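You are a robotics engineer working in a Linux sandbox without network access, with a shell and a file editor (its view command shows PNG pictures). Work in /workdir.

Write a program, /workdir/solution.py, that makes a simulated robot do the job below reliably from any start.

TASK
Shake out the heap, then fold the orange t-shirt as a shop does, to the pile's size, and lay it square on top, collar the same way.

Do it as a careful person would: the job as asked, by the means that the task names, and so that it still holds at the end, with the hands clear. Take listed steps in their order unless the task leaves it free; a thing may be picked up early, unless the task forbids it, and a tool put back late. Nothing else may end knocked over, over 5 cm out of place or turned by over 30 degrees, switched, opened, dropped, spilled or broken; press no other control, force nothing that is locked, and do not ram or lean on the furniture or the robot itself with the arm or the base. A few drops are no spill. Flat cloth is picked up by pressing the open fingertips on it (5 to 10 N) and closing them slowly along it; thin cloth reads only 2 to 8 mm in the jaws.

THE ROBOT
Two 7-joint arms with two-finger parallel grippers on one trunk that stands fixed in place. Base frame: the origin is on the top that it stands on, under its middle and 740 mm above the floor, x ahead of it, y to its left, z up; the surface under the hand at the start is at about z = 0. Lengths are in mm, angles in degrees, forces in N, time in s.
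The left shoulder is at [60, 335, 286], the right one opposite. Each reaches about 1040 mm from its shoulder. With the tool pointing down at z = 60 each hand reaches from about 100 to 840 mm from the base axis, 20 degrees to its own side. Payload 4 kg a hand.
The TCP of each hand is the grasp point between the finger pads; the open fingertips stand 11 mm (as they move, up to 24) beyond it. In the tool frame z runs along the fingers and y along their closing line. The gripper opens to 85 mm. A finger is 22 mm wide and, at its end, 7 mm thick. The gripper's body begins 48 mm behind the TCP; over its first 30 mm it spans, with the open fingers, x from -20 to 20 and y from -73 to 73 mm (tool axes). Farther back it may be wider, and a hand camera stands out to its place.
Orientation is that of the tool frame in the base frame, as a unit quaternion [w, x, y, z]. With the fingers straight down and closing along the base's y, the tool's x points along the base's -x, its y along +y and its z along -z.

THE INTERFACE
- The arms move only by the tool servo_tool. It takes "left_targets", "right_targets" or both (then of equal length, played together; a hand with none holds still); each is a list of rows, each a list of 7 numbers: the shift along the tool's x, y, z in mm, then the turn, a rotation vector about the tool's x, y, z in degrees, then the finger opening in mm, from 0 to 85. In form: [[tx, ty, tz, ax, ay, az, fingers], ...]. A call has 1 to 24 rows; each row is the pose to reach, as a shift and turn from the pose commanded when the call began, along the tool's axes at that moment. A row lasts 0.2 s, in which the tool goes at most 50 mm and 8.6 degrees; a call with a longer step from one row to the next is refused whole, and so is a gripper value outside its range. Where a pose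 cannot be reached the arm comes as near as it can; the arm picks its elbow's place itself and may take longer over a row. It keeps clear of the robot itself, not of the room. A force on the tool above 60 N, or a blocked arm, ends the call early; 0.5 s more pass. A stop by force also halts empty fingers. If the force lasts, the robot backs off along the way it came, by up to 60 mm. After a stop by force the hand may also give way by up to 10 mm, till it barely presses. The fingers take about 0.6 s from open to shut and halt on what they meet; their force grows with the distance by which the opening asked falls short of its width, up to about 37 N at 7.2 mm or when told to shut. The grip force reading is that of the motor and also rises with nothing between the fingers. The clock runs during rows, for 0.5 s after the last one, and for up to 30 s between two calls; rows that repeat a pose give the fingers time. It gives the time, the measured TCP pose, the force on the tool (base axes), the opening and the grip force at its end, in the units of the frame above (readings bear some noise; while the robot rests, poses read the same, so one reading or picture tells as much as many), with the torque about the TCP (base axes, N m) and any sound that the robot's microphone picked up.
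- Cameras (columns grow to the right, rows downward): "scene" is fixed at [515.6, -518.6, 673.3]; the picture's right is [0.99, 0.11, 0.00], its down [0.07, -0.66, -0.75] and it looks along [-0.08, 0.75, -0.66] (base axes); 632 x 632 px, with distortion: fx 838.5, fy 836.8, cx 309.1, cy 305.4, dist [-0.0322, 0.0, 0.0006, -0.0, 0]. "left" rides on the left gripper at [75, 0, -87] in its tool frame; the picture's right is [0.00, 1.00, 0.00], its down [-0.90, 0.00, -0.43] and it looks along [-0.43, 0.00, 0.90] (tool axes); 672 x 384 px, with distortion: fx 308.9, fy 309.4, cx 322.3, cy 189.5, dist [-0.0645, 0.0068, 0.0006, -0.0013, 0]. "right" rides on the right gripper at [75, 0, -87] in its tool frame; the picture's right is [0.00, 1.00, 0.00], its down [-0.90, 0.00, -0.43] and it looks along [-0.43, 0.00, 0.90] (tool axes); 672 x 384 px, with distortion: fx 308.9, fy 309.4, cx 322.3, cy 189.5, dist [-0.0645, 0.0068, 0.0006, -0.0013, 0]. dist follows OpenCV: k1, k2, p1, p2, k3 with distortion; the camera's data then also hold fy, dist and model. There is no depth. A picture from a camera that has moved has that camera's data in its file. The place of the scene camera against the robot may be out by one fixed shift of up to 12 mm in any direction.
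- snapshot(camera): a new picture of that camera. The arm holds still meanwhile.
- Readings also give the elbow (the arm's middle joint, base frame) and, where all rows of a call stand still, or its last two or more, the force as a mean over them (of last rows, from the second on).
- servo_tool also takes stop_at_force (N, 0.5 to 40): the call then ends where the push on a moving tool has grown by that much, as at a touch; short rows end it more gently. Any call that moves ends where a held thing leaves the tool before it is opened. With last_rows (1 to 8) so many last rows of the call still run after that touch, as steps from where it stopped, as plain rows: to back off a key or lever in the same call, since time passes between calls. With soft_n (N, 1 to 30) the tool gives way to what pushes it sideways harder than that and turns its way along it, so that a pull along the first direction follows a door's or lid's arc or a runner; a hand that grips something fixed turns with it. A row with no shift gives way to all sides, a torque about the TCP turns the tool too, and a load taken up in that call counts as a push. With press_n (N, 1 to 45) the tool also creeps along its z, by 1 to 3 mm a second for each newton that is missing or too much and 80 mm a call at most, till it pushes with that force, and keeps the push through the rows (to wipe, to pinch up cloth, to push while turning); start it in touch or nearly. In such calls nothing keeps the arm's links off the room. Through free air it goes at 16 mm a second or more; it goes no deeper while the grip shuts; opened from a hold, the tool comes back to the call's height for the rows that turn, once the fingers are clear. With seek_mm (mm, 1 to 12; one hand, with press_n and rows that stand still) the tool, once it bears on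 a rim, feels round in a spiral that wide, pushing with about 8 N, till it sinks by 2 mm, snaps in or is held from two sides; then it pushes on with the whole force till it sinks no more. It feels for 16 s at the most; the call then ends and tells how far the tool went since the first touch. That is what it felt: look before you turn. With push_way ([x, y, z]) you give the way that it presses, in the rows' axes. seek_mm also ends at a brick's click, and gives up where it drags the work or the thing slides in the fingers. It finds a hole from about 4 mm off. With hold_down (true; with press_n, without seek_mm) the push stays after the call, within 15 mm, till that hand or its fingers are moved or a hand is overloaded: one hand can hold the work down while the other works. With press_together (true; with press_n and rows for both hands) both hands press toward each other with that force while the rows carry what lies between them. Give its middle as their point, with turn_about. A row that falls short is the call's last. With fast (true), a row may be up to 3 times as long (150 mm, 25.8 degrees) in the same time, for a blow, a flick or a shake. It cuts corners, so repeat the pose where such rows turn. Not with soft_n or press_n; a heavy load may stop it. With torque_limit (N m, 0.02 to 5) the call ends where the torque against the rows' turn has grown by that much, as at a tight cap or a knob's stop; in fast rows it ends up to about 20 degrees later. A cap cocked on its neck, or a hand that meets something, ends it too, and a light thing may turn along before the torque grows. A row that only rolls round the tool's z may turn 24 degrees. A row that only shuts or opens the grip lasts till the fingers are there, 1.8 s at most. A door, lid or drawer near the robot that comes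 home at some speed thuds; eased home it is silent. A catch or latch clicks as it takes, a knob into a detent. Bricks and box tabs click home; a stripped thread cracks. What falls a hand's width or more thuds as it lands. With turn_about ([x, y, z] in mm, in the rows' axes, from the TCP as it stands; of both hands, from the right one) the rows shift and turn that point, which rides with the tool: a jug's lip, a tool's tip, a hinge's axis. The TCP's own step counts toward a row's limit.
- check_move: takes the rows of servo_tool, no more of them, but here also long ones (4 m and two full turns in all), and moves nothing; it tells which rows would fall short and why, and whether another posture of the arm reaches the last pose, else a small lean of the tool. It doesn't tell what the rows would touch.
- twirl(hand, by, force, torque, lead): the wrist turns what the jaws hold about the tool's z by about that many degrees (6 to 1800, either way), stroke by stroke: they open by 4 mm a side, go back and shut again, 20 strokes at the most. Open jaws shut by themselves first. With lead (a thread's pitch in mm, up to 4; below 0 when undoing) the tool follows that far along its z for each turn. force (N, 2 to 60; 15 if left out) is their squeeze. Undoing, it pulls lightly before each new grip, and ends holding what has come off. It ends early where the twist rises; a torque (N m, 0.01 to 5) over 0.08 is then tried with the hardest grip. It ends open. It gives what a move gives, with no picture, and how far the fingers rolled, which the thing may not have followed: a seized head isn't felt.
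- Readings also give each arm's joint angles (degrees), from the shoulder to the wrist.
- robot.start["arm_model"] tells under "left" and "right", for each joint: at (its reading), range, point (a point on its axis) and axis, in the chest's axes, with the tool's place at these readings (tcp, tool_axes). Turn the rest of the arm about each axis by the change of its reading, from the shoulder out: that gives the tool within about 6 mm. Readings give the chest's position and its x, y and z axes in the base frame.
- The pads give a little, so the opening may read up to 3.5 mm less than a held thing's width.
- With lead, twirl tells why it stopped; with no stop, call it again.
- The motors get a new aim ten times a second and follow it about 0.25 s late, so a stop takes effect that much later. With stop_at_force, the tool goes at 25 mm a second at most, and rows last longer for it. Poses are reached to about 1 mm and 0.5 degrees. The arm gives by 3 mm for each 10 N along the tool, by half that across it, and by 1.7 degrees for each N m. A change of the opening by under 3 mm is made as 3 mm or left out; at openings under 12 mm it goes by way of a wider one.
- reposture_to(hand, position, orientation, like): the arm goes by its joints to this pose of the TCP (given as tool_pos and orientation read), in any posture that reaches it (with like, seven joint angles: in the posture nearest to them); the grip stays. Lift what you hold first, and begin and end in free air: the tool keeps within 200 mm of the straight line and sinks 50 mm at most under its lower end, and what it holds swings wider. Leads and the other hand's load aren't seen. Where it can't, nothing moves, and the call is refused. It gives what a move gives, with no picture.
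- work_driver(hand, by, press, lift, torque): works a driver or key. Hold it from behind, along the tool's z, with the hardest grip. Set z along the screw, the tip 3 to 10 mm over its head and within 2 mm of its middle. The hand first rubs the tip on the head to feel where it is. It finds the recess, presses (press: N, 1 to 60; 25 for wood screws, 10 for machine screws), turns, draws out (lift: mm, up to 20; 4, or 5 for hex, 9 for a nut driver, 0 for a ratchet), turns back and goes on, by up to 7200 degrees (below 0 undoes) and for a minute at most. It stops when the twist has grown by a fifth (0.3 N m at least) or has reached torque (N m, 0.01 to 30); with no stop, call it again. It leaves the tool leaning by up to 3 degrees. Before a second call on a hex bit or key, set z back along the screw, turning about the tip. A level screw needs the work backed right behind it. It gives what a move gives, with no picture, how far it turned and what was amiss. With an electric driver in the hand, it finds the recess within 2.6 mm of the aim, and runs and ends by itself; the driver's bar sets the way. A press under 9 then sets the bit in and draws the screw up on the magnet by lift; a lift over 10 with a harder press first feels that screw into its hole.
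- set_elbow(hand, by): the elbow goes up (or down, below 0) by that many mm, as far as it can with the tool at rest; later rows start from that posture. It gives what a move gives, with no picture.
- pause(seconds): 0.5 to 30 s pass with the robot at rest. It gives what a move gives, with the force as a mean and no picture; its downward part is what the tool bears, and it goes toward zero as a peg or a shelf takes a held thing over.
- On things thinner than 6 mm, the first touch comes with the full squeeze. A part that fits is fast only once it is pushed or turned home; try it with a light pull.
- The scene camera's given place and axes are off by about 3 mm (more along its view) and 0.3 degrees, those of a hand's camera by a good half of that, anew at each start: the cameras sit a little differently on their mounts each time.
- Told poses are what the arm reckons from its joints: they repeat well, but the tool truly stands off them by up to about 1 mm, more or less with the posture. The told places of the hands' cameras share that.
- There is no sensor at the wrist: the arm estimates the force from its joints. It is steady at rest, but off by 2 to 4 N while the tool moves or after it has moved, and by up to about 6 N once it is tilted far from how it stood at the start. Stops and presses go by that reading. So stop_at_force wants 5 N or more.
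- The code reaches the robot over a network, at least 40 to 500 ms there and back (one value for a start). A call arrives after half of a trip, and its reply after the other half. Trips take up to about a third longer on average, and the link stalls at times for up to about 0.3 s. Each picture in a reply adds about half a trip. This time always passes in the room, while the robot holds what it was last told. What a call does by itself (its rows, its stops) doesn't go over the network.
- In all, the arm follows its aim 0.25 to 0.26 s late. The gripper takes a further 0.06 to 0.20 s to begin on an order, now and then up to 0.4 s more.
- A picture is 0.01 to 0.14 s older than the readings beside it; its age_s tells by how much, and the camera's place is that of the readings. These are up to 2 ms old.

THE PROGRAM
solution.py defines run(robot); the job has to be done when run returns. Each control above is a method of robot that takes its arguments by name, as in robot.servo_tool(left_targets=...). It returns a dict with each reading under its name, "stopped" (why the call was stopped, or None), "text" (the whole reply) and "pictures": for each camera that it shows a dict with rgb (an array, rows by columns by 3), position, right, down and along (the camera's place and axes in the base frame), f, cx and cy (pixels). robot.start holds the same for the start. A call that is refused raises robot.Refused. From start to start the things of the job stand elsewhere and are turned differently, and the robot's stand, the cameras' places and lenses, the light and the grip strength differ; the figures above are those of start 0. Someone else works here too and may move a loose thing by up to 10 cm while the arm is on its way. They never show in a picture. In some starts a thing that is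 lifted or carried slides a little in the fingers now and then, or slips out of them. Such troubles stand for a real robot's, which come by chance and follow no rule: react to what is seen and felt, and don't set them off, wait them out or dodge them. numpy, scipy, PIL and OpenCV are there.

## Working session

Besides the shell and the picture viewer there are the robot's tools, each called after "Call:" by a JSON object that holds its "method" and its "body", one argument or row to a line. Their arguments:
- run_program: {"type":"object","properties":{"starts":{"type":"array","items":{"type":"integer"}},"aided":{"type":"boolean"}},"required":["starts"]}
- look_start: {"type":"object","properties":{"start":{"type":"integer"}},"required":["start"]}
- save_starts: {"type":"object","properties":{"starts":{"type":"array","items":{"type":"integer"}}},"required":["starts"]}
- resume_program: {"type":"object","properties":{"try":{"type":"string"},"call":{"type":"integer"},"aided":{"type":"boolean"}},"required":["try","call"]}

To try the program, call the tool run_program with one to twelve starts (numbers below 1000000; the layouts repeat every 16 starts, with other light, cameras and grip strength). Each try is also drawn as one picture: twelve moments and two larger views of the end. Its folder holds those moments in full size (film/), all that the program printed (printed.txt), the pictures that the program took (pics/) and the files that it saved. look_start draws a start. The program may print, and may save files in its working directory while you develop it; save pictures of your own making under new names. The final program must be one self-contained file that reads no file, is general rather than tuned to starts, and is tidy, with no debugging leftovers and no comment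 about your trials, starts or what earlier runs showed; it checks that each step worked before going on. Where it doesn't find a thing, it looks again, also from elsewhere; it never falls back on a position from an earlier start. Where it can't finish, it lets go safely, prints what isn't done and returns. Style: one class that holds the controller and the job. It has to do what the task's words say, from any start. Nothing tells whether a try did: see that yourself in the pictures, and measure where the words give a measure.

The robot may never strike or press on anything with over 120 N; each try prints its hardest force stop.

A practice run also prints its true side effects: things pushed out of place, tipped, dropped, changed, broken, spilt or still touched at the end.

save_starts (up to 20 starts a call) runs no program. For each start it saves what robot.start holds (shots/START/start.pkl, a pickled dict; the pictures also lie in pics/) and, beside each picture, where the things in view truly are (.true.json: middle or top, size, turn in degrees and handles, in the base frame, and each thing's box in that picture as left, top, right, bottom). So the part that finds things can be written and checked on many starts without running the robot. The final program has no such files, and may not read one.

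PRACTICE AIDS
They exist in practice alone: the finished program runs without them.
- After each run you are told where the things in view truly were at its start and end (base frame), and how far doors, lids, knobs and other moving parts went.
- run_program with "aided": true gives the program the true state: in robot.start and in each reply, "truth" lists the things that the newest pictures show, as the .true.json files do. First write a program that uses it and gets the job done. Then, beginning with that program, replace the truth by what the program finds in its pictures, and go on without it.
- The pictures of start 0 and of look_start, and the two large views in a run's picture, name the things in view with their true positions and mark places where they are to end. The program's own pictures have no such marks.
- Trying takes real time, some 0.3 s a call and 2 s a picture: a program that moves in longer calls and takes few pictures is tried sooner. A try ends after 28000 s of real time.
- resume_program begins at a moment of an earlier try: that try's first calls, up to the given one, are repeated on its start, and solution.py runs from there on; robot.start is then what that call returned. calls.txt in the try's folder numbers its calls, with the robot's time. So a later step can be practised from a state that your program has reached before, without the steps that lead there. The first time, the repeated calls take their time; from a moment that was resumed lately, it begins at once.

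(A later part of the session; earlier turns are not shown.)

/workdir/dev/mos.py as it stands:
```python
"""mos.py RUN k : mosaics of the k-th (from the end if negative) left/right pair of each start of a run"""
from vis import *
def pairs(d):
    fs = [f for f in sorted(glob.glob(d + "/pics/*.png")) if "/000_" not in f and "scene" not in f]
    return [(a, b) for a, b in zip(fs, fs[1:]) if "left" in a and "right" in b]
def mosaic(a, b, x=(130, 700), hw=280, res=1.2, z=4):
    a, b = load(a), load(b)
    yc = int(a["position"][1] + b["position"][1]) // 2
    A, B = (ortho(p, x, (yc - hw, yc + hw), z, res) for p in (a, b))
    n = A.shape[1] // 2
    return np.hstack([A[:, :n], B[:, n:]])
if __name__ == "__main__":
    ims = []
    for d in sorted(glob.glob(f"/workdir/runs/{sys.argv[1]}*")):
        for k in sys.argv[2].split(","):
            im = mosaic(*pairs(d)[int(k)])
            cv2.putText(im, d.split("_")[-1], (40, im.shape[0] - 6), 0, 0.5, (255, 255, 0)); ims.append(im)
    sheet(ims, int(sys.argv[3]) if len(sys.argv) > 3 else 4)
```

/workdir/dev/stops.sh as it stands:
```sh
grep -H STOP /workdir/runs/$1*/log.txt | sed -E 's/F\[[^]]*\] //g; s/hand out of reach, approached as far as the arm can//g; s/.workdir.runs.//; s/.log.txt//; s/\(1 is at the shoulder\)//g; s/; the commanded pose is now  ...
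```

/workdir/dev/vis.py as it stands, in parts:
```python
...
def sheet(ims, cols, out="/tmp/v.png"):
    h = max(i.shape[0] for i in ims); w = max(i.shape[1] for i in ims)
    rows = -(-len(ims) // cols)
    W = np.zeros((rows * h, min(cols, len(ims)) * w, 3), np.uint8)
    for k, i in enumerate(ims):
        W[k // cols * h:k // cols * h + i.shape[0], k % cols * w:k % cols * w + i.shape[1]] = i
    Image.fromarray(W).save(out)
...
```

View /tmp/v.png

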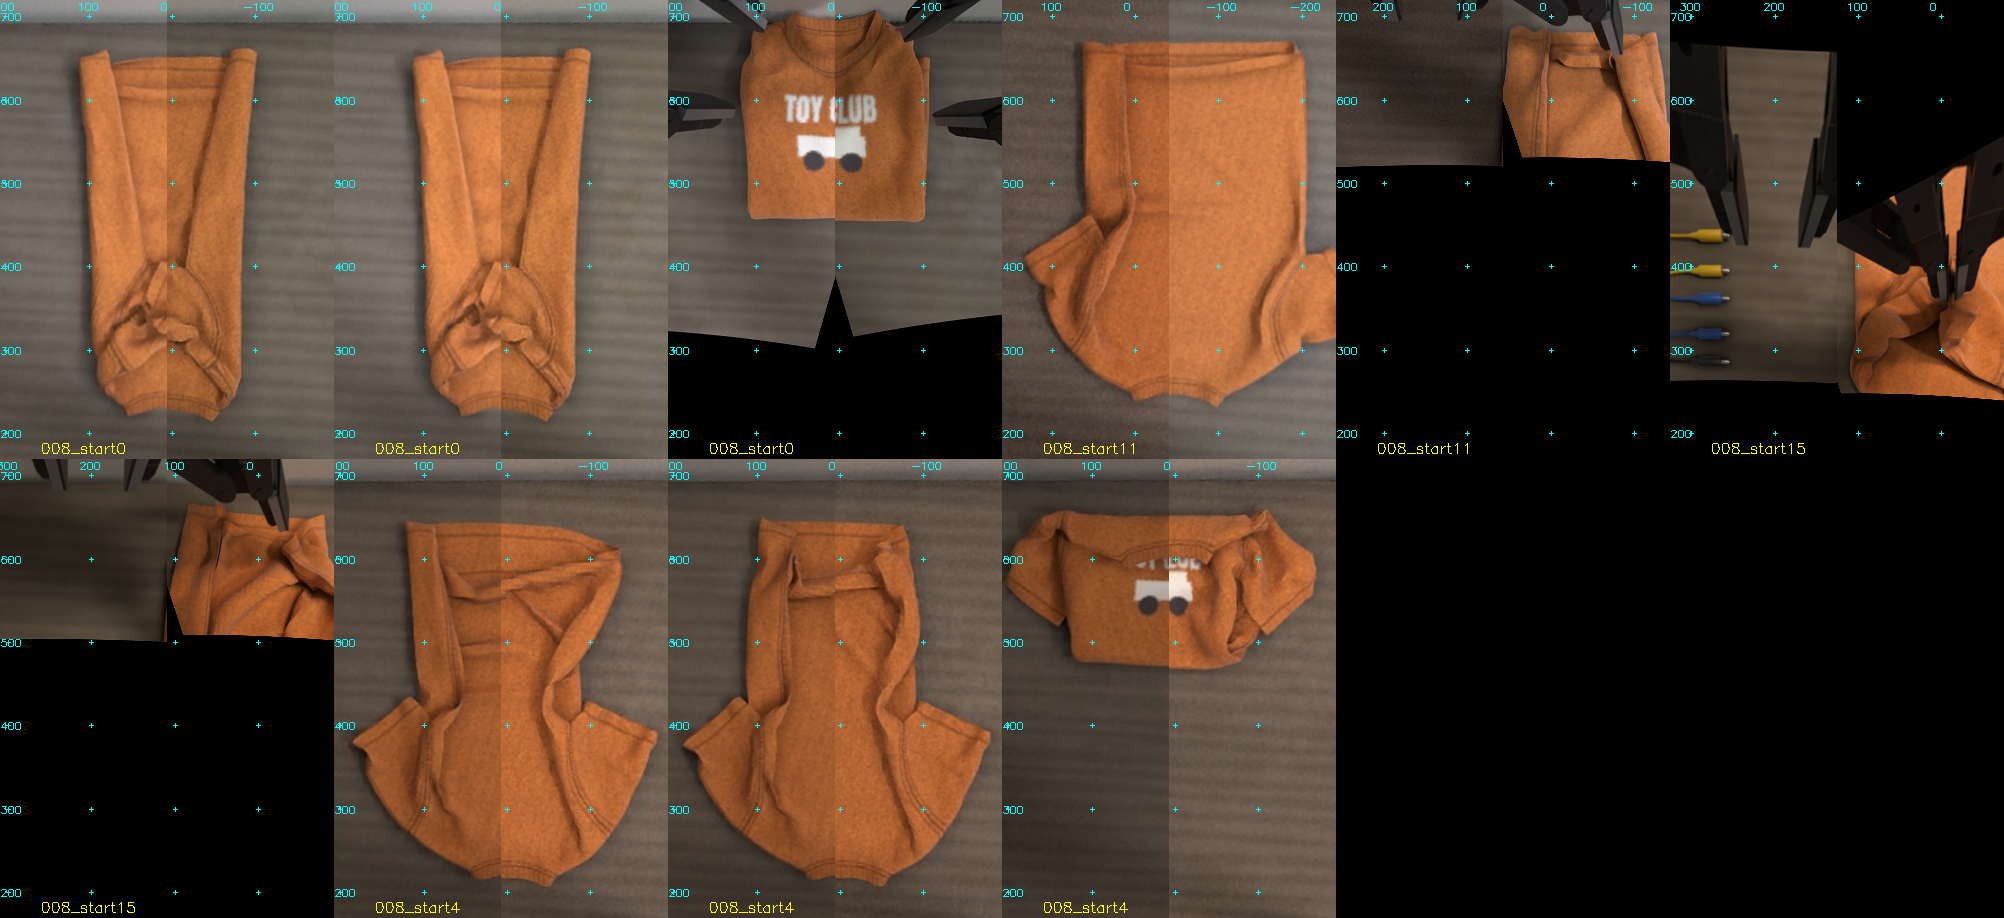

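```bash
cd /workdir; bash dev/stops.sh 007 | cut -c1-260 | head -12; grep -H "left the tool" runs/*/log.txt | cut -c1-200; grep -h truth runs/008_start0/log.txt | sed -E "s/'corners'.*'top_z'/top/" | cut -c1-250; grep -h -E "shut|down" runs/008_start0/log.txt | sed -E 's/ J\[[^]]*\]//g' | cut -c1-200
```

```text
007_start2:[425s t=37.6] STOP L [402, 168, 526] w3.6 g30.3 J[15, 14, -16, 50, 4, 117, 61] R [401, -52, 509] w4.0 g30.3 J[49, 22, 22, 41, -9, 117, 57]  right : row 2 (row 2: joint 6 at its end ; short by 16.0 mm and 0.0 degrees)
  truth {'centre': [503, 6, 7], top: 40, 'own_corners': [[301, 148, 2], [316, -163, 9], [568, -208, 16], [573, 201, 17]], 'lies_open': 0.7, 'neck': [507, 24, 2]}
  truth {'centre': [503, 6, 7], top: 40, 'own_corners': [[301, 148, 2], [316, -163, 9], [568, -208, 16], [573, 201, 17]], 'lies_open': 0.7, 'neck': [507, 24, 2]}
  truth {'centre': [425, 5, 5], top: 27, 'own_corners': [[640, 157, 18], [634, -140, 21], [317, -213, 12], [318, 205, 2]], 'lies_open': 0.9, 'neck': [226, 0, 3]}
  truth {'centre': [425, 5, 5], top: 27, 'own_corners': [[640, 157, 18], [634, -140, 21], [317, -213, 12], [318, 205, 2]], 'lies_open': 0.9, 'neck': [226, 0, 3]}
  truth {'centre': [427, 5, 9], top: 45, 'own_corners': [[646, 77, 13], [649, -79, 5], [333, 23, 38], [345, -6, 21]], 'lies_open': 0.53, 'neck': [229, 0, 2]}
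  truth {'centre': [427, 5, 9], top: 45, 'own_corners': [[646, 77, 13], [649, -79, 5], [333, 23, 38], [345, -6, 21]], 'lies_open': 0.53, 'neck': [229, 0, 2]}
  truth {'centre': [427, 5, 9], top: 45, 'own_corners': [[646, 77, 13], [649, -79, 5], [333, 23, 38], [345, -6, 21]], 'lies_open': 0.53, 'neck': [229, 0, 2]}
  truth {'centre': [427, 5, 9], top: 45, 'own_corners': [[646, 77, 13], [649, -79, 5], [333, 23, 38], [345, -6, 21]], 'lies_open': 0.53, 'neck': [229, 0, 2]}
  truth {'centre': [569, 4, 14], top: 42, 'own_corners': [[638, 74, 3], [647, -75, 4], [577, -32, 7], [573, 32, 10]], 'lies_open': 0.32, 'neck': [697, 5, 2]}
  truth {'centre': [569, 4, 14], top: 42, 'own_corners': [[638, 74, 3], [647, -75, 4], [577, -32, 7], [573, 32, 10]], 'lies_open': 0.32, 'neck': [697, 5, 2]}
  truth {'centre': [584, 4, 199], top: 275, 'own_corners': [[585, 127, 116], [595, -103, 137], [590, -36, 174], [581, 63, 122]], 'lies_open': 0.18, 'neck': [627, -4, 101]}
  truth {'centre': [298, -331, 55], top: 103, 'own_corners': [[247, -228, 5], [359, -431, 2], [333, -363, 48], [298, -272, 43]], 'lies_open': 0.28, 'neck': [390, -285, 2]}
[23s t=3.1] down L [547, 48, 28] F[-1.7, -1.0, 3.1] w36.0 g0.1 R [614, -131, 28] F[-0.6, -0.1, 4.0] w36.0 g0.3 
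[93s t=5.8] shut L [548, 47, 29] F[-1.9, -1.4, 3.9] w5.3 g34.7 R [614, -131, 28] F[1.3, 0.1, 3.6] w3.1 g31.1 
[382s t=27.6] down L [312, 132, 26] F[-3.3, -2.6, -0.4] w29.4 g0.7 R [326, -146, 26] F[-0.4, 0.1, 3.6] w30.1 g0.1 
[472s t=34.6] shut L [313, 132, 26] F[-3.1, -4.1, 2.0] w2.5 g36.3 R [326, -146, 26] F[2.0, 0.0, 3.3] w2.8 g36.5 
[639s t=58.0] down L [353, 214, 27] F[-1.6, -1.9, 2.4] w29.4 g0.5 R [345, -206, 26] F[-0.2, -0.2, 2.9] w30.4 g0.1 
[778s t=69.1] shut L [354, 213, 27] F[-2.5, -2.9, 3.2] w2.5 g37.2 R [346, -206, 26] F[0.8, 1.2, 4.6] w3.1 g11.3 
[912s t=97.5] down L [253, 76, 28] F[-2.1, -1.0, 6.6] w36.9 g0.5 R [247, -65, 28] F[-0.2, -1.2, 7.2] w36.0 g0.0 
[979s t=104.1] shut L [255, 76, 30] F[-1.1, -2.5, 4.7] w4.7 g8.9 R [248, -65, 29] F[0.7, 1.5, 5.8] w2.8 g30.9 
[1040s t=117.5] down L [491, 90, 29] F[-2.6, -2.6, 7.6] w47.1 g1.7 R [498, -82, 29] F[-0.3, 0.0, 5.8] w46.8 g1.3 
[1104s t=123.9] shut L [492, 88, 32] F[-2.4, -6.6, 4.2] w5.6 g37.0 R [497, -78, 32] F[0.7, 5.4, 5.0] w7.1 g9.6 
```

```bash
cd /workdir/dev; python3 - <<'E'
from vis import *
fs=["/workdir/runs/008_start0/pics/062_scene.png","/workdir/runs/008_start0/pics/063_left.png"]+sorted(glob.glob("/workdir/runs/008_start0/film/*"))[10:11]
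print(sorted(glob.glob("/workdir/runs/008_start0/film/*")))
ims=[np.array(Image.open(f).convert("RGB")) for f in fs]
sheet(ims,3)
E
```

```text
['/workdir/runs/008_start0/film/00_0s.png', '/workdir/runs/008_start0/film/01_12s.png', '/workdir/runs/008_start0/film/02_28s.png', '/workdir/runs/008_start0/film/03_40s.png', '/workdir/runs/008_start0/film/04_51s.png', '/workdir/runs/008_start0/film/05_69s.png', '/workdir/runs/008_start0/film/06_75s.png', '/workdir/runs/008_start0/film/07_88s.png', '/workdir/runs/008_start0/film/08_104s.png', '/workdir/runs/008_start0/film/09_118s.png', '/workdir/runs/008_start0/film/10_127s.png', '/workdir/runs/008_start0/film/11_140s.png']
```

View /tmp/v.png

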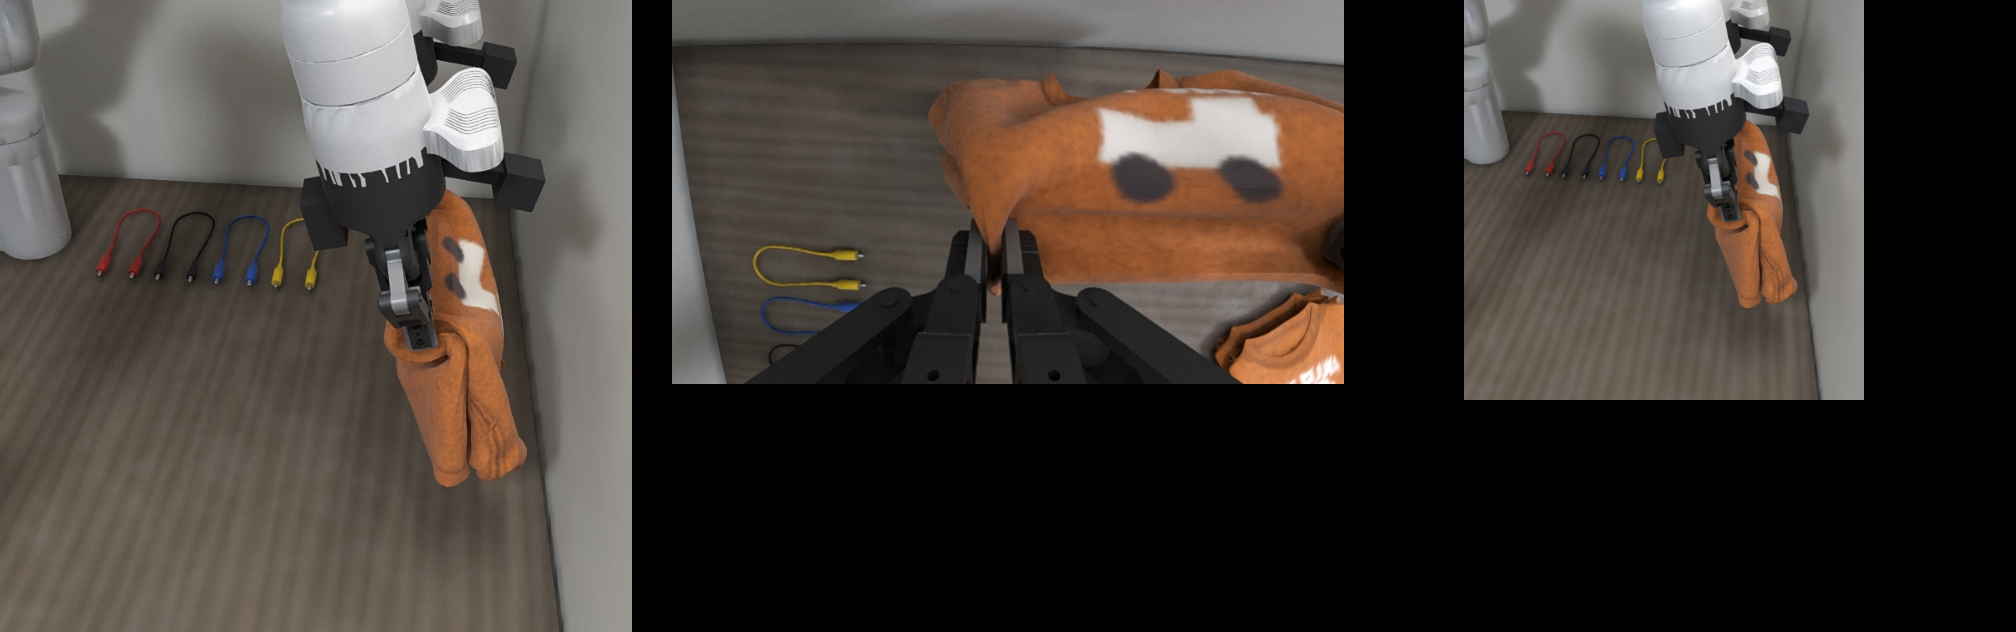

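```bash
mkdir -p /workdir/dev/old && cd /workdir/dev && mv e?.py old/ && cat > p0_head.py <<'E'
"""Shake out a heaped t-shirt, fold it as a shop does and lay it square on its pile.

A pose is [x, y, z of the fingertips, yaw, lean toward +x, lean toward +y, opening];
the two hands' poses go together as an array of two rows, left then right.
A frame is [x, y, heading] on the table; in it, s runs along the heading and t to its left.
"""
import cv2
import numpy as np
from scipy import ndimage
from scipy.spatial.transform import Rotation

HANDS = ("left", "right")
SIDE = np.array([1, -1])
X, Y, Z, YAW, LEAN_X, LEAN_Y, GAP = range(7)
DOWN = Rotation.from_quat([0, 1, 0, 0])

# The hand as balls (x, y, z from the fingertips, radius): wrist, barrel, knuckles, camera, plug.
HAND_BALLS = np.array([[0, 0, -333, 64], [0, 0, -170, 48], [0, 46, -90, 25], [0, -46, -90, 25],
                       [72, 0, -130, 38], [-42, 0, -135, 26]], float)
COLUMN_RADIUS = 47
LEANS = np.mgrid[-45:46, -45:46].reshape(2, -1).T.astype(float)

# The table is mapped on a grid of CELL mm.
CELL = 2.0
GRID = np.stack(np.meshgrid(np.arange(0, 900, CELL), np.arange(-800, 900, CELL), indexing="ij"), -1)


class ShirtFolder:
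    def __init__(self, robot):
        self.robot = robot
        self.reading = robot.start
        joints = np.array([robot.start["arm_model"][hand]["point"] for hand in HANDS])
        self.shoulders = joints[:, 0] * [1, 1, 0] + robot.start["chest position"]
        self.upper_arm, self.forearm = np.linalg.norm(np.diff(joints[0, 1::2], axis=0), axis=1)
        self.walls = np.array([np.inf, np.inf])
        self.pose = self.measured_pose([min(85, self.reading[hand + "_width"]) for hand in HANDS])

E
cat > p1_motion.py <<'E'
    # ---- Geometry ----

    @staticmethod
    def axes(heading):
        """Rows: the unit vectors along a heading and to its left."""
        c, s = np.cos(np.radians(heading)), np.sin(np.radians(heading))
        return np.array([[c, s], [-s, c]])

    @staticmethod
    def heading(vector):
        return np.degrees(np.arctan2(vector[..., 1], vector[..., 0]))

    @staticmethod
    def wrap(angle, period=360):
        return (angle + period / 2) % period - period / 2

    def to_table(self, frame, points):
        return frame[:2] + np.asarray(points) @ self.axes(frame[2])

    def to_frame(self, frame, points):
        return (points - frame[:2]) @ self.axes(frame[2]).T

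    @staticmethod
    def tilt(lean):
        return Rotation.from_rotvec(lean @ [[0, -1, 0], [1, 0, 0]], degrees=True)

    def attitude(self, yaw, lean):
        return self.tilt(lean) * Rotation.from_euler("z", yaw, degrees=True) * DOWN

    @staticmethod
    def finger_reach(gap):
        """How far the fingertips stand beyond the TCP; they swing forward as they shut."""
        return np.sqrt(57.15 ** 2 - (gap / 2 - 4.9) ** 2) - 32.04

    def tool(self, pose):
        """The TCP and the orientation of one hand's pose."""
        turn = self.attitude(pose[YAW], pose[LEAN_X:GAP])
        return pose[:YAW] - turn.apply([0, 0, self.finger_reach(pose[GAP])]), turn

    def pair(self, frame, s, t, z, yaw, ahead=0, outward=0, gap=0):
        """Poses mirrored about a frame's axis; each value is one number or one for each hand."""
        s, t, z, yaw, ahead, outward, gap, _ = np.broadcast_arrays(s, t, z, yaw, ahead, outward, gap, SIDE)
        lean = np.c_[ahead, SIDE * outward] @ self.axes(frame[2])
        return np.c_[self.to_table(frame, np.c_[s, SIDE * t]), z, frame[2] + SIDE * yaw, lean, gap]

    @staticmethod
    def vary(pose, z=None, rise=0, gap=None, shift=0):
        pose = pose.copy()
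        pose[:, :Z] += shift
        pose[:, Z] = (pose[:, Z] if z is None else z) + rise
        if gap is not None:
            pose[:, GAP] = gap
        return pose

    # ---- Motion ----

    def read(self, name):
        return np.array([self.reading[f"{hand}_{name}"] for hand in HANDS])

    def bearing(self, i, point):
        """The direction of a point from an arm's shoulder, counted toward that arm's side."""
        return SIDE[i] * self.heading(point[:Z] - self.shoulders[i, :Z])

    def measured_pose(self, gaps):
        poses = []
        for i, gap in enumerate(gaps):
            turn = Rotation.from_quat(np.roll(self.read("orientation")[i], -1))
            along = turn.apply([0, 0, 1])
            lean = along[:2] / max(np.hypot(*along[:2]), 1e-9) * np.degrees(np.arccos(min(-along[2], 1)))
            tip = self.read("tool_pos")[i] + along * self.finger_reach(gap)
            yaw = (self.tilt(lean).inv() * turn * DOWN.inv()).as_rotvec(degrees=True)[2]
            wound = SIDE[i] * (180 + self.bearing(i, tip) - self.read("joint angles")[i, 6])
            poses.append([*tip, wound + self.wrap(yaw - wound), *lean, gap])
        return np.array(poses)

    def strain(self, i, pose, leans):
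        """For each lean, how far a hand is beyond its arm's reach or too near a wall or column."""
        turns = self.attitude(pose[YAW], leans).as_matrix()
        balls = pose[:YAW] + np.einsum("nij,bj->nbi", turns, HAND_BALLS[:, :3])
        radii = HAND_BALLS[:, 3]
        wrist = balls[:, 0] - self.shoulders[i]
        reach, level = np.linalg.norm(wrist, axis=1), np.hypot(wrist[:, X], wrist[:, Y])
        crook = (self.forearm ** 2 + reach ** 2 - self.upper_arm ** 2) / (2 * self.forearm * reach)
        slope = np.arctan2(wrist[:, Z], level) - np.arccos(np.clip(crook, -1, 1))
        forearm = np.c_[wrist[:, :Z] * (np.cos(slope) / level)[:, None], np.sin(slope)]
        bend = np.degrees(np.arccos(np.clip(np.sum(forearm * turns[:, :, 2], axis=1), -1, 1)))
        excess = [0 * reach, 258 - reach, reach - 712, 5 * (bend - 113),
                  (balls[..., :Z] + radii[:, None] + 6 - self.walls).max(axis=(1, 2))]
        for j, column in enumerate(self.shoulders):
            above = np.maximum(balls[..., Z] - column[Z], 0) * (j == i)
            away = np.hypot(np.linalg.norm(balls[..., :Z] - column[:Z], axis=2), above)
            excess.append((radii + COLUMN_RADIUS + 30 - away).max(axis=1))
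        return np.max(excess, axis=0)

    def fit(self, poses):
        """The nearest poses that the arms can take, by leaning the hands about their fingertips."""
        poses = poses.copy()
        for i, pose in enumerate(poses):
            if self.strain(i, pose, pose[None, LEAN_X:GAP])[0] > 0:
                change = (LEANS - pose[LEAN_X:GAP]) @ self.axes(pose[YAW]).T
                uneven = 2 if pose[GAP] > 0 and pose[Z] < 100 else 1
                cost = np.hypot(change[:, 0], uneven * change[:, 1]) + 50 * self.strain(i, pose, LEANS)
                pose[LEAN_X:GAP] = LEANS[np.argmin(cost)]
            wrist = pose[:YAW] + self.tool(pose)[1].apply(HAND_BALLS[0, :3])
            middle = SIDE[i] * (180 + self.bearing(i, wrist))
            pose[YAW] = np.clip(pose[YAW], middle - 160, middle + 160)
        return poses

    def between(self, a, b, step, turn):
        """Evenly spaced poses after a, up to b, within a step and a turn of each other."""
        way = max(np.linalg.norm(self.tool(p)[0] - self.tool(q)[0]) for p, q in zip(a, b))
        angle = np.linalg.norm((b - a)[:, YAW:GAP], axis=1).max()
        return np.linspace(a, b, 1 + int(np.ceil(max(way / step, angle / turn, 1))))[1:]

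    def move(self, *goals, step=40, fast=False, **options):
        """Take the hands through the goals, step mm a row; raise RuntimeError if they fall short."""
        most = 3 if fast else 1
        path = [self.pose]
        for goal in goals:
            for poses in self.between(path[-1], self.fit(goal), step, 7 * most):
                path.extend(self.between(path[-1], self.fit(poses), 47 * most, 7.6 * most))
        for first in range(1, len(path), 24):
            self.play(np.array(path[first:first + 24]), fast=fast, **options)

    def play(self, path, **options):
        for i, hand in enumerate(HANDS):
            origin, start = self.tool(self.pose[i])
            rows = []
            for pose in path[:, i]:
                tcp, turn = self.tool(pose)
                rows.append([*start.inv().apply(tcp - origin),
                             *(start.inv() * turn).as_rotvec(degrees=True), np.clip(pose[GAP], 0, 85)])
            options[hand + "_targets"] = np.array(rows).tolist()
        self.reading = self.robot.servo_tool(**options)
        trouble = self.reading["stopped"] or next((key for key in self.reading if "out of reach" in key), None)
        self.pose = self.measured_pose(path[-1, :, GAP]) if trouble else path[-1]
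        if trouble:
            raise RuntimeError(trouble)

E
cat > hook0.py <<'E'
import os, time, json, traceback
_log = open("log.txt", "w")
def say(*a): print(*a, file=_log, flush=True)
START = int(os.getcwd().split("start")[-1].split("_")[0])
def things(r, name): return [o for o in r.get("truth") or [] if o["name"] == name]
class Spy:
    def __init__(s, robot):
        s.r = robot; s.start = robot.start; s.Refused = robot.Refused; s.t0 = time.time(); s.n = 0; s.truth = None
    def __getattr__(s, name):
        def call(**kw):
            l = getattr(s.r, name)(**kw); s.n += 1
            who = "/".join(f.name for f in traceback.extract_stack()[-6:-1] if f.name not in ("move", "play", "run", "<listcomp>", "<module>", "work"))
            if name == "snapshot":
                t = things(l, "orange t-shirt")
                if t:
                    s.truth = t[0]
                    if kw["camera"] == "right": say("   truth", {k: np.round(v).astype(int).tolist() if k != "lies_open" else v for k, v in t[0].items() if k not in ("name", "box")})
                say(f"#{s.n} snap {kw['camera']}")
            elif name == "check_move": say(l)
            else:
                I = lambda v: ",".join(str(int(round(x))) for x in v)
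                say(f"#{s.n} [{time.time()-s.t0:.0f}s t={l['clock']}] {name[:5]} {who} n={len(kw.get('left_targets', []))}", *[f"| {I(l[h+'_tool_pos'])} F{I(l[h+'_ft_force'])} w{l[h+'_width']} E{I(l[h+'_elbow'])} J{I(l[h+'_joint angles'][3:])}" for h in ("left", "right")], "STOP " + l["stopped"] if l["stopped"] else "", *[f"STOP {k}: {v}" for k, v in l.items() if "reach" in k or "sound" in k])
            return l
        return call
E
cat > s1.py <<'E'
def run(robot):
    r = Spy(robot); f = ShirtFolder(r)
    try:
        yel = max(o["centre"] for o in things(robot.start, "yellow plug"))
        f.walls = np.array([yel[0] + 255, yel[1] + 205])
        mid = np.array([350, f.pose[:, Y].mean(), 0])
        f.move(f.pair(mid, 0, 150, 450, 90, outward=-10, gap=85), step=90, fast=True)
        a = r.snapshot(camera="left"); b = r.snapshot(camera="right")
        heap = r.truth["centre"]
        pile = max(things(b, "folded orange t-shirt"), key=lambda o: o["centre"][2])["centre"]
        for dx in (-70, 70):
            g = f.pair(np.array([pile[0] + dx, pile[1], 0]), 0, 50, 420, 90, outward=-13, gap=85); g[0] = f.pose[0]
            f.move(g, step=90, fast=True); r.snapshot(camera="right")
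        f.move(f.pair(np.array([heap[0] - 30, heap[1], 0]), 0, 135, 330, 90, outward=-15, gap=85), step=90, fast=True)
        r.snapshot(camera="left"); r.snapshot(camera="right")
        r.set_elbow(hand="left", by=100)
        r.set_elbow(hand="right", by=100)
        r.check_move(left_targets=[[100, 0, 0, 0, 0, 0, 85]], right_targets=[[100, 0, 0, 0, 0, 0, 85]])
        r.check_move(left_targets=[[0, 0, 10, 0, 0, 0, 85]])
    except Exception: say(traceback.format_exc())
E
cat p0_head.py p1_motion.py hook0.py s1.py > ../solution.py; python3 -c "import ast;ast.parse(open('/workdir/solution.py').read())"
```

```text
(no output)
```

Call:
{"method": "run_program", "body": {
  "starts": [16,18,19,22,23,24,25,26,27,28,29,31],
  "aided": true
}}

```text
start 16: the program ran to its end; ended at 3 s after 3 calls; force stops 0; side effects: none; picture: runs/009_start16/film.png
truly, at the start (base frame, mm): orange t-shirt middle [576.0, -36.0, 32.0], its own corners (two of the hem, then the upper outer ends) [[497.0, -29.0, 1.0], [570.0, -32.0, 1.0], [611.0, -141.0, 1.0], [532.0, 48.0, 1.0]], the middle of its top edge [656.0, -70.0, 5.0], 21% lying open; yellow plug middle [436.0, 276.0, 6.0], turned -179.0 degrees; yellow plug middle [394.0, 276.0, 6.0], turned -1.0 degrees; blue plug middle [361.0, 276.0, 6.0], turned -179.0 degrees; blue plug middle [319.0, 276.0, 6.0], turned -1.0 degrees; black plug middle [286.0, 276.0, 6.0], turned -179.0 degrees; yellow lead middle [415.0, 358.0, 3.0]; black plug middle [244.0, 276.0, 6.0], turned -1.0 degrees; blue lead middle [340.0, 358.0, 3.0]; red plug middle [211.0, 276.0, 6.0], turned -179.0 degrees; folded orange t-shirt middle [269.0, -360.0, 31.0], turned -57.0 degrees; black lead middle [265.0, 358.0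, 3.0]; folded orange t-shirt middle [274.0, -355.0, 10.0], turned -60.0 degrees; red plug middle [169.0, 276.0, 6.0], turned -1.0 degrees; red lead middle [190.0, 358.0, 3.0]
truly, at the end (base frame, mm): orange t-shirt middle [576.0, -36.0, 32.0], its own corners (two of the hem, then the upper outer ends) [[497.0, -29.0, 1.0], [570.0, -32.0, 1.0], [611.0, -141.0, 1.0], [532.0, 48.0, 1.0]], the middle of its top edge [656.0, -70.0, 5.0], 21% lying open

start 18: the program ran to its end; ended at 4 s after 3 calls; force stops 0; side effects: none; picture: runs/009_start18/film.png
truly, at the start (base frame, mm): orange t-shirt middle [597.0, 95.0, 32.0], its own corners (two of the hem, then the upper outer ends) [[520.0, 117.0, 1.0], [592.0, 100.0, 1.0], [611.0, -15.0, 1.0], [570.0, 186.0, 1.0]], the middle of its top edge [669.0, 46.0, 5.0], 21% lying open; folded orange t-shirt middle [346.0, -325.0, 31.0], turned -81.0 degrees; folded orange t-shirt middle [357.0, -314.0, 10.0], turned -84.0 degrees; blue plug middle [411.0, 326.0, 6.0], turned -179.0 degrees; blue plug middle [369.0, 326.0, 6.0], turned -1.0 degrees; yellow plug middle [444.0, 326.0, 6.0], turned -1.0 degrees; black plug middle [336.0, 326.0, 6.0], turned -179.0 degrees; yellow plug middle [486.0, 326.0, 6.0], turned -179.0 degrees; black plug middle [294.0, 326.0, 6.0], turned -1.0 degrees; red plug middle [261.0, 326.0, 6.0], turned -179.0 degrees; blue lead middle [390.0, 408.0, 3.0]; yellow lead middle [465.0, 408.0, 3.0]; red plug middle [219.0, 326.0, 6.0], turned -1.0 degrees; black lead middle [315.0, 408.0, 3.0]; red lead middle [240.0, 408.0, 3.0]
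truly, at the end (base frame, mm): orange t-shirt middle [597.0, 95.0, 32.0], its own corners (two of the hem, then the upper outer ends) [[520.0, 117.0, 1.0], [592.0, 100.0, 1.0], [611.0, -15.0, 1.0], [570.0, 186.0, 1.0]], the middle of its top edge [669.0, 46.0, 5.0], 21% lying open

start 19: the program ran to its end; ended at 3 s after 3 calls; force stops 0; side effects: none; picture: runs/009_start19/film.png
truly, at the start (base frame, mm): orange t-shirt middle [562.0, -39.0, 32.0], its own corners (two of the hem, then the upper outer ends) [[483.0, -28.0, 1.0], [556.0, -35.0, 1.0], [590.0, -146.0, 1.0], [523.0, 47.0, 1.0]], the middle of its top edge [640.0, -78.0, 5.0], 21% lying open; yellow plug middle [436.0, 276.0, 6.0], turned -179.0 degrees; yellow plug middle [394.0, 276.0, 6.0], turned -1.0 degrees; blue plug middle [361.0, 276.0, 6.0], turned -179.0 degrees; yellow lead middle [415.0, 358.0, 3.0]; blue plug middle [319.0, 276.0, 6.0], turned -1.0 degrees; blue lead middle [340.0, 358.0, 3.0]; black plug middle [286.0, 276.0, 6.0], turned -179.0 degrees; folded orange t-shirt middle [427.0, -438.0, 31.0], turned -86.0 degrees; folded orange t-shirt middle [439.0, -431.0, 10.0], turned -88.0 degrees
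truly, at the end (base frame, mm): orange t-shirt middle [562.0, -39.0, 32.0], its own corners (two of the hem, then the upper outer ends) [[483.0, -28.0, 1.0], [556.0, -35.0, 1.0], [590.0, -146.0, 1.0], [523.0, 47.0, 1.0]], the middle of its top edge [640.0, -78.0, 5.0], 21% lying open

start 22: the program ran to its end; ended at 2 s after 3 calls; force stops 0; side effects: none; picture: runs/009_start22/film.png
truly, at the start (base frame, mm): orange t-shirt middle [513.0, -63.0, 32.0], its own corners (two of the hem, then the upper outer ends) [[439.0, -92.0, 1.0], [506.0, -62.0, 1.0], [590.0, -142.0, 1.0], [437.0, -7.0, 1.0]], the middle of its top edge [600.0, -59.0, 5.0], 21% lying open; yellow plug middle [436.0, 226.0, 6.0], turned -179.0 degrees; yellow plug middle [394.0, 226.0, 6.0], turned -1.0 degrees; blue plug middle [361.0, 226.0, 6.0], turned -179.0 degrees; blue plug middle [319.0, 226.0, 6.0], turned -1.0 degrees; yellow lead middle [415.0, 308.0, 3.0]; black plug middle [286.0, 226.0, 6.0], turned -179.0 degrees; blue lead middle [340.0, 308.0, 3.0]; black plug middle [244.0, 226.0, 6.0], turned -1.0 degrees; black lead middle [265.0, 308.0, 3.0]; folded orange t-shirt middle [288.0, -421.0, 31.0], turned -65.0 degrees; folded orange t-shirt middle [295.0, -415.0, 10.0], turned -68.0 degrees
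truly, at the end (base frame, mm): orange t-shirt middle [513.0, -63.0, 32.0], its own corners (two of the hem, then the upper outer ends) [[439.0, -92.0, 1.0], [506.0, -62.0, 1.0], [590.0, -142.0, 1.0], [437.0, -7.0, 1.0]], the middle of its top edge [600.0, -59.0, 5.0], 21% lying open

start 23: the program ran to its end; ended at 5 s after 3 calls; force stops 0; side effects: none; picture: runs/009_start23/film.png
truly, at the start (base frame, mm): orange t-shirt middle [602.0, 296.0, 32.0], its own corners (two of the hem, then the upper outer ends) [[526.0, 273.0, 1.0], [594.0, 297.0, 1.0], [673.0, 211.0, 1.0], [530.0, 358.0, 1.0]], the middle of its top edge [689.0, 293.0, 5.0], 21% lying open; blue plug middle [369.0, 526.0, 6.0], turned -1.0 degrees; blue plug middle [411.0, 526.0, 6.0], turned -179.0 degrees; black plug middle [336.0, 526.0, 6.0], turned -179.0 degrees; yellow plug middle [444.0, 526.0, 6.0], turned -1.0 degrees; folded orange t-shirt middle [319.0, -172.0, 31.0], turned -100.0 degrees; black plug middle [294.0, 526.0, 6.0], turned -1.0 degrees; yellow plug middle [486.0, 526.0, 6.0], turned -179.0 degrees; red plug middle [261.0, 526.0, 6.0], turned -179.0 degrees; folded orange t-shirt middle [329.0, -175.0, 10.0], turned -102.0 degrees; blue lead middle [390.0, 608.0, 3.0]; black lead middle [315.0, 608.0, 3.0]; yellow lead middle [465.0, 608.0, 3.0]; red lead middle [240.0, 608.0, 3.0]
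truly, at the end (base frame, mm): orange t-shirt middle [602.0, 296.0, 32.0], its own corners (two of the hem, then the upper outer ends) [[526.0, 273.0, 1.0], [594.0, 297.0, 1.0], [673.0, 211.0, 1.0], [530.0, 358.0, 1.0]], the middle of its top edge [689.0, 293.0, 5.0], 21% lying open

start 24: the program ran to its end; ended at 5 s after 3 calls; force stops 0; side effects: none; picture: runs/009_start24/film.png
truly, at the start (base frame, mm): orange t-shirt middle [470.0, 251.0, 32.0], its own corners (two of the hem, then the upper outer ends) [[393.0, 229.0, 1.0], [463.0, 253.0, 1.0], [540.0, 165.0, 1.0], [399.0, 314.0, 1.0]], the middle of its top edge [557.0, 247.0, 5.0], 20% lying open; yellow plug middle [336.0, 476.0, 6.0], turned -179.0 degrees; yellow lead middle [315.0, 558.0, 3.0]; yellow plug middle [294.0, 476.0, 6.0], turned -1.0 degrees; blue plug middle [261.0, 476.0, 6.0], turned -179.0 degrees; folded orange t-shirt middle [310.0, -152.0, 31.0], turned -110.0 degrees; folded orange t-shirt middle [319.0, -149.0, 10.0], turned -113.0 degrees; black lead middle [165.0, 558.0, 3.0]; black plug middle [144.0, 476.0, 6.0], turned -1.0 degrees; red plug middle [111.0, 476.0, 6.0], turned -179.0 degrees
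truly, at the end (base frame, mm): orange t-shirt middle [470.0, 251.0, 32.0], its own corners (two of the hem, then the upper outer ends) [[393.0, 229.0, 1.0], [463.0, 253.0, 1.0], [540.0, 165.0, 1.0], [399.0, 314.0, 1.0]], the middle of its top edge [557.0, 247.0, 5.0], 20% lying open

start 25: the program ran to its end; ended at 6 s after 3 calls; force stops 0; side effects: none; picture: runs/009_start25/film.png
truly, at the start (base frame, mm): orange t-shirt middle [544.0, 249.0, 32.0], its own corners (two of the hem, then the upper outer ends) [[465.0, 255.0, 1.0], [538.0, 253.0, 1.0], [581.0, 144.0, 1.0], [499.0, 332.0, 1.0]], the middle of its top edge [624.0, 216.0, 5.0], 21% lying open; folded orange t-shirt middle [396.0, -211.0, 31.0], turned -121.0 degrees; folded orange t-shirt middle [404.0, -208.0, 10.0], turned -123.0 degrees; yellow plug middle [436.0, 476.0, 6.0], turned -179.0 degrees; yellow lead middle [415.0, 558.0, 3.0]; yellow plug middle [394.0, 476.0, 6.0], turned -1.0 degrees; blue plug middle [361.0, 476.0, 6.0], turned -179.0 degrees; blue lead middle [340.0, 558.0, 3.0]; blue plug middle [319.0, 476.0, 6.0], turned -1.0 degrees
truly, at the end (base frame, mm): orange t-shirt middle [544.0, 249.0, 32.0], its own corners (two of the hem, then the upper outer ends) [[465.0, 255.0, 1.0], [538.0, 253.0, 1.0], [581.0, 144.0, 1.0], [499.0, 332.0, 1.0]], the middle of its top edge [624.0, 216.0, 5.0], 21% lying open

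start 26: the program ran to its end; ended at 4 s after 3 calls; force stops 0; side effects: none; picture: runs/009_start26/film.png
truly, at the start (base frame, mm): orange t-shirt middle [466.0, 149.0, 32.0], its own corners (two of the hem, then the upper outer ends) [[389.0, 168.0, 1.0], [461.0, 154.0, 1.0], [485.0, 40.0, 1.0], [436.0, 239.0, 1.0]], the middle of its top edge [540.0, 103.0, 5.0], 21% lying open; yellow plug middle [386.0, 426.0, 6.0], turned -179.0 degrees; yellow plug middle [344.0, 426.0, 6.0], turned -1.0 degrees; folded orange t-shirt middle [331.0, -203.0, 31.0], turned -73.0 degrees; blue plug middle [311.0, 426.0, 6.0], turned -179.0 degrees; folded orange t-shirt middle [341.0, -192.0, 10.0], turned -76.0 degrees; yellow lead middle [365.0, 508.0, 3.0]; blue lead middle [290.0, 508.0, 3.0]
truly, at the end (base frame, mm): orange t-shirt middle [466.0, 149.0, 32.0], its own corners (two of the hem, then the upper outer ends) [[389.0, 168.0, 1.0], [461.0, 154.0, 1.0], [485.0, 40.0, 1.0], [436.0, 239.0, 1.0]], the middle of its top edge [540.0, 103.0, 5.0], 21% lying open

start 27: the program ran to its end; ended at 3 s after 3 calls; force stops 0; side effects: none; picture: runs/009_start27/film.png
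truly, at the start (base frame, mm): orange t-shirt middle [603.0, -19.0, 32.0], its own corners (two of the hem, then the upper outer ends) [[531.0, -52.0, 1.0], [596.0, -18.0, 1.0], [686.0, -93.0, 1.0], [524.0, 33.0, 1.0]], the middle of its top edge [690.0, -10.0, 5.0], 20% lying open; blue plug middle [411.0, 226.0, 6.0], turned -179.0 degrees; yellow plug middle [444.0, 226.0, 6.0], turned -1.0 degrees; blue plug middle [369.0, 226.0, 6.0], turned -1.0 degrees; yellow plug middle [486.0, 226.0, 6.0], turned -179.0 degrees; folded orange t-shirt middle [463.0, -404.0, 31.0], turned -95.0 degrees; black plug middle [336.0, 226.0, 6.0], turned -179.0 degrees; folded orange t-shirt middle [473.0, -406.0, 10.0], turned -98.0 degrees; black plug middle [294.0, 226.0, 6.0], turned -1.0 degrees; blue lead middle [390.0, 308.0, 3.0]; yellow lead middle [465.0, 308.0, 3.0]; red plug middle [261.0, 226.0, 6.0], turned -179.0 degrees; black lead middle [315.0, 308.0, 3.0]; red plug middle [219.0, 226.0, 6.0], turned -1.0 degrees; red lead middle [240.0, 308.0, 3.0]
truly, at the end (base frame, mm): orange t-shirt middle [603.0, -19.0, 32.0], its own corners (two of the hem, then the upper outer ends) [[531.0, -52.0, 1.0], [596.0, -18.0, 1.0], [686.0, -93.0, 1.0], [524.0, 33.0, 1.0]], the middle of its top edge [690.0, -10.0, 5.0], 20% lying open

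start 28: the program ran to its end; ended at 3 s after 3 calls; force stops 0; side effects: none; picture: runs/009_start28/film.png
truly, at the start (base frame, mm): orange t-shirt middle [536.0, -18.0, 32.0], its own corners (two of the hem, then the upper outer ends) [[458.0, -32.0, 1.0], [529.0, -16.0, 1.0], [597.0, -111.0, 1.0], [472.0, 52.0, 1.0]], the middle of its top edge [622.0, -31.0, 5.0], 21% lying open; blue plug middle [361.0, 226.0, 6.0], turned -179.0 degrees; yellow plug middle [394.0, 226.0, 6.0], turned -1.0 degrees; blue plug middle [319.0, 226.0, 6.0], turned -1.0 degrees; yellow plug middle [436.0, 226.0, 6.0], turned -179.0 degrees; black plug middle [286.0, 226.0, 6.0], turned -179.0 degrees; black plug middle [244.0, 226.0, 6.0], turned -1.0 degrees; red plug middle [211.0, 226.0, 6.0], turned -179.0 degrees; folded orange t-shirt middle [342.0, -460.0, 31.0], turned -100.0 degrees; blue lead middle [340.0, 308.0, 3.0]; folded orange t-shirt middle [352.0, -463.0, 10.0], turned -103.0 degrees; yellow lead middle [415.0, 308.0, 3.0]; black lead middle [265.0, 308.0, 3.0]; red lead middle [190.0, 308.0, 3.0]
truly, at the end (base frame, mm): orange t-shirt middle [536.0, -18.0, 32.0], its own corners (two of the hem, then the upper outer ends) [[458.0, -32.0, 1.0], [529.0, -16.0, 1.0], [597.0, -111.0, 1.0], [472.0, 52.0, 1.0]], the middle of its top edge [622.0, -31.0, 5.0], 21% lying open

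start 29: the program ran to its end; ended at 3 s after 3 calls; force stops 0; side effects: none; picture: runs/009_start29/film.png
truly, at the start (base frame, mm): orange t-shirt middle [574.0, 130.0, 32.0], its own corners (two of the hem, then the upper outer ends) [[494.0, 134.0, 1.0], [568.0, 134.0, 1.0], [613.0, 26.0, 1.0], [527.0, 212.0, 1.0]], the middle of its top edge [655.0, 99.0, 5.0], 21% lying open; yellow plug middle [444.0, 426.0, 6.0], turned -1.0 degrees; yellow plug middle [486.0, 426.0, 6.0], turned -179.0 degrees; blue plug middle [411.0, 426.0, 6.0], turned -179.0 degrees; blue plug middle [369.0, 426.0, 6.0], turned -1.0 degrees; folded orange t-shirt middle [433.0, -255.0, 31.0], turned -55.0 degrees; black plug middle [336.0, 426.0, 6.0], turned -179.0 degrees; folded orange t-shirt middle [438.0, -250.0, 10.0], turned -57.0 degrees; yellow lead middle [465.0, 508.0, 3.0]; blue lead middle [390.0, 508.0, 3.0]; black lead middle [315.0, 508.0, 3.0]
truly, at the end (base frame, mm): orange t-shirt middle [574.0, 130.0, 32.0], its own corners (two of the hem, then the upper outer ends) [[494.0, 134.0, 1.0], [568.0, 134.0, 1.0], [613.0, 26.0, 1.0], [527.0, 212.0, 1.0]], the middle of its top edge [655.0, 99.0, 5.0], 21% lying open

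start 31: the program ran to its end; ended at 2 s after 3 calls; force stops 0; side effects: none; picture: runs/009_start31/film.png
truly, at the start (base frame, mm): orange t-shirt middle [545.0, 68.0, 32.0], its own corners (two of the hem, then the upper outer ends) [[473.0, 34.0, 1.0], [538.0, 69.0, 1.0], [628.0, -6.0, 1.0], [465.0, 119.0, 1.0]], the middle of its top edge [632.0, 78.0, 5.0], 21% lying open; folded orange t-shirt middle [384.0, -376.0, 31.0], turned -118.0 degrees; folded orange t-shirt middle [393.0, -373.0, 10.0], turned -121.0 degrees; blue plug middle [361.0, 276.0, 6.0], turned -179.0 degrees; blue plug middle [319.0, 276.0, 6.0], turned -1.0 degrees; yellow plug middle [394.0, 276.0, 6.0], turned -1.0 degrees; black plug middle [286.0, 276.0, 6.0], turned -179.0 degrees; yellow plug middle [436.0, 276.0, 6.0], turned -179.0 degrees; black plug middle [244.0, 276.0, 6.0], turned -1.0 degrees; red plug middle [211.0, 276.0, 6.0], turned -179.0 degrees; blue lead middle [340.0, 358.0, 3.0]; red plug middle [169.0, 276.0, 6.0], turned -1.0 degrees; yellow lead middle [415.0, 358.0, 3.0]; black lead middle [265.0, 358.0, 3.0]; red lead middle [190.0, 358.0, 3.0]
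truly, at the end (base frame, mm): orange t-shirt middle [545.0, 68.0, 32.0], its own corners (two of the hem, then the upper outer ends) [[473.0, 34.0, 1.0], [538.0, 69.0, 1.0], [628.0, -6.0, 1.0], [465.0, 119.0, 1.0]], the middle of its top edge [632.0, 78.0, 5.0], 21% lying open
```

```bash
cd /workdir/dev; tail -4 ../runs/009_start24/log.txt | cut -c1-250; head -1 ../runs/009_start24/log.txt; cat > survey_view.py <<'E'
from mos import *
ims=[]
for d in sorted(glob.glob("/workdir/runs/009*")):
    a,b=pairs(d)[0]
    im=mosaic(a,b,x=(0,880),hw=700,res=3.0,z=0); cv2.putText(im,d[-7:],(40,im.shape[0]-6),0,0.5,(255,255,0)); ims.append(im)
sheet(ims,4)
E
python3 survey_view.py
```

```text
    pile = max(things(b, "folded orange t-shirt"), key=lambda o: o["centre"][2])["centre"]
           ~~~^^^^^^^^^^^^^^^^^^^^^^^^^^^^^^^^^^^^^^^^^^^^^^^^^^^^^^^^^^^^^^^^^^
ValueError: max() iterable argument is empty

#1 [4s t=5.0] servo _run_code n=13 | 350,438,461 F1,0,0 w85.1 E49,437,693 J74,6,105,99 | 350,134,461 F1,0,-1 w85.1 E165,-143,648 J38,-17,105,39 
```

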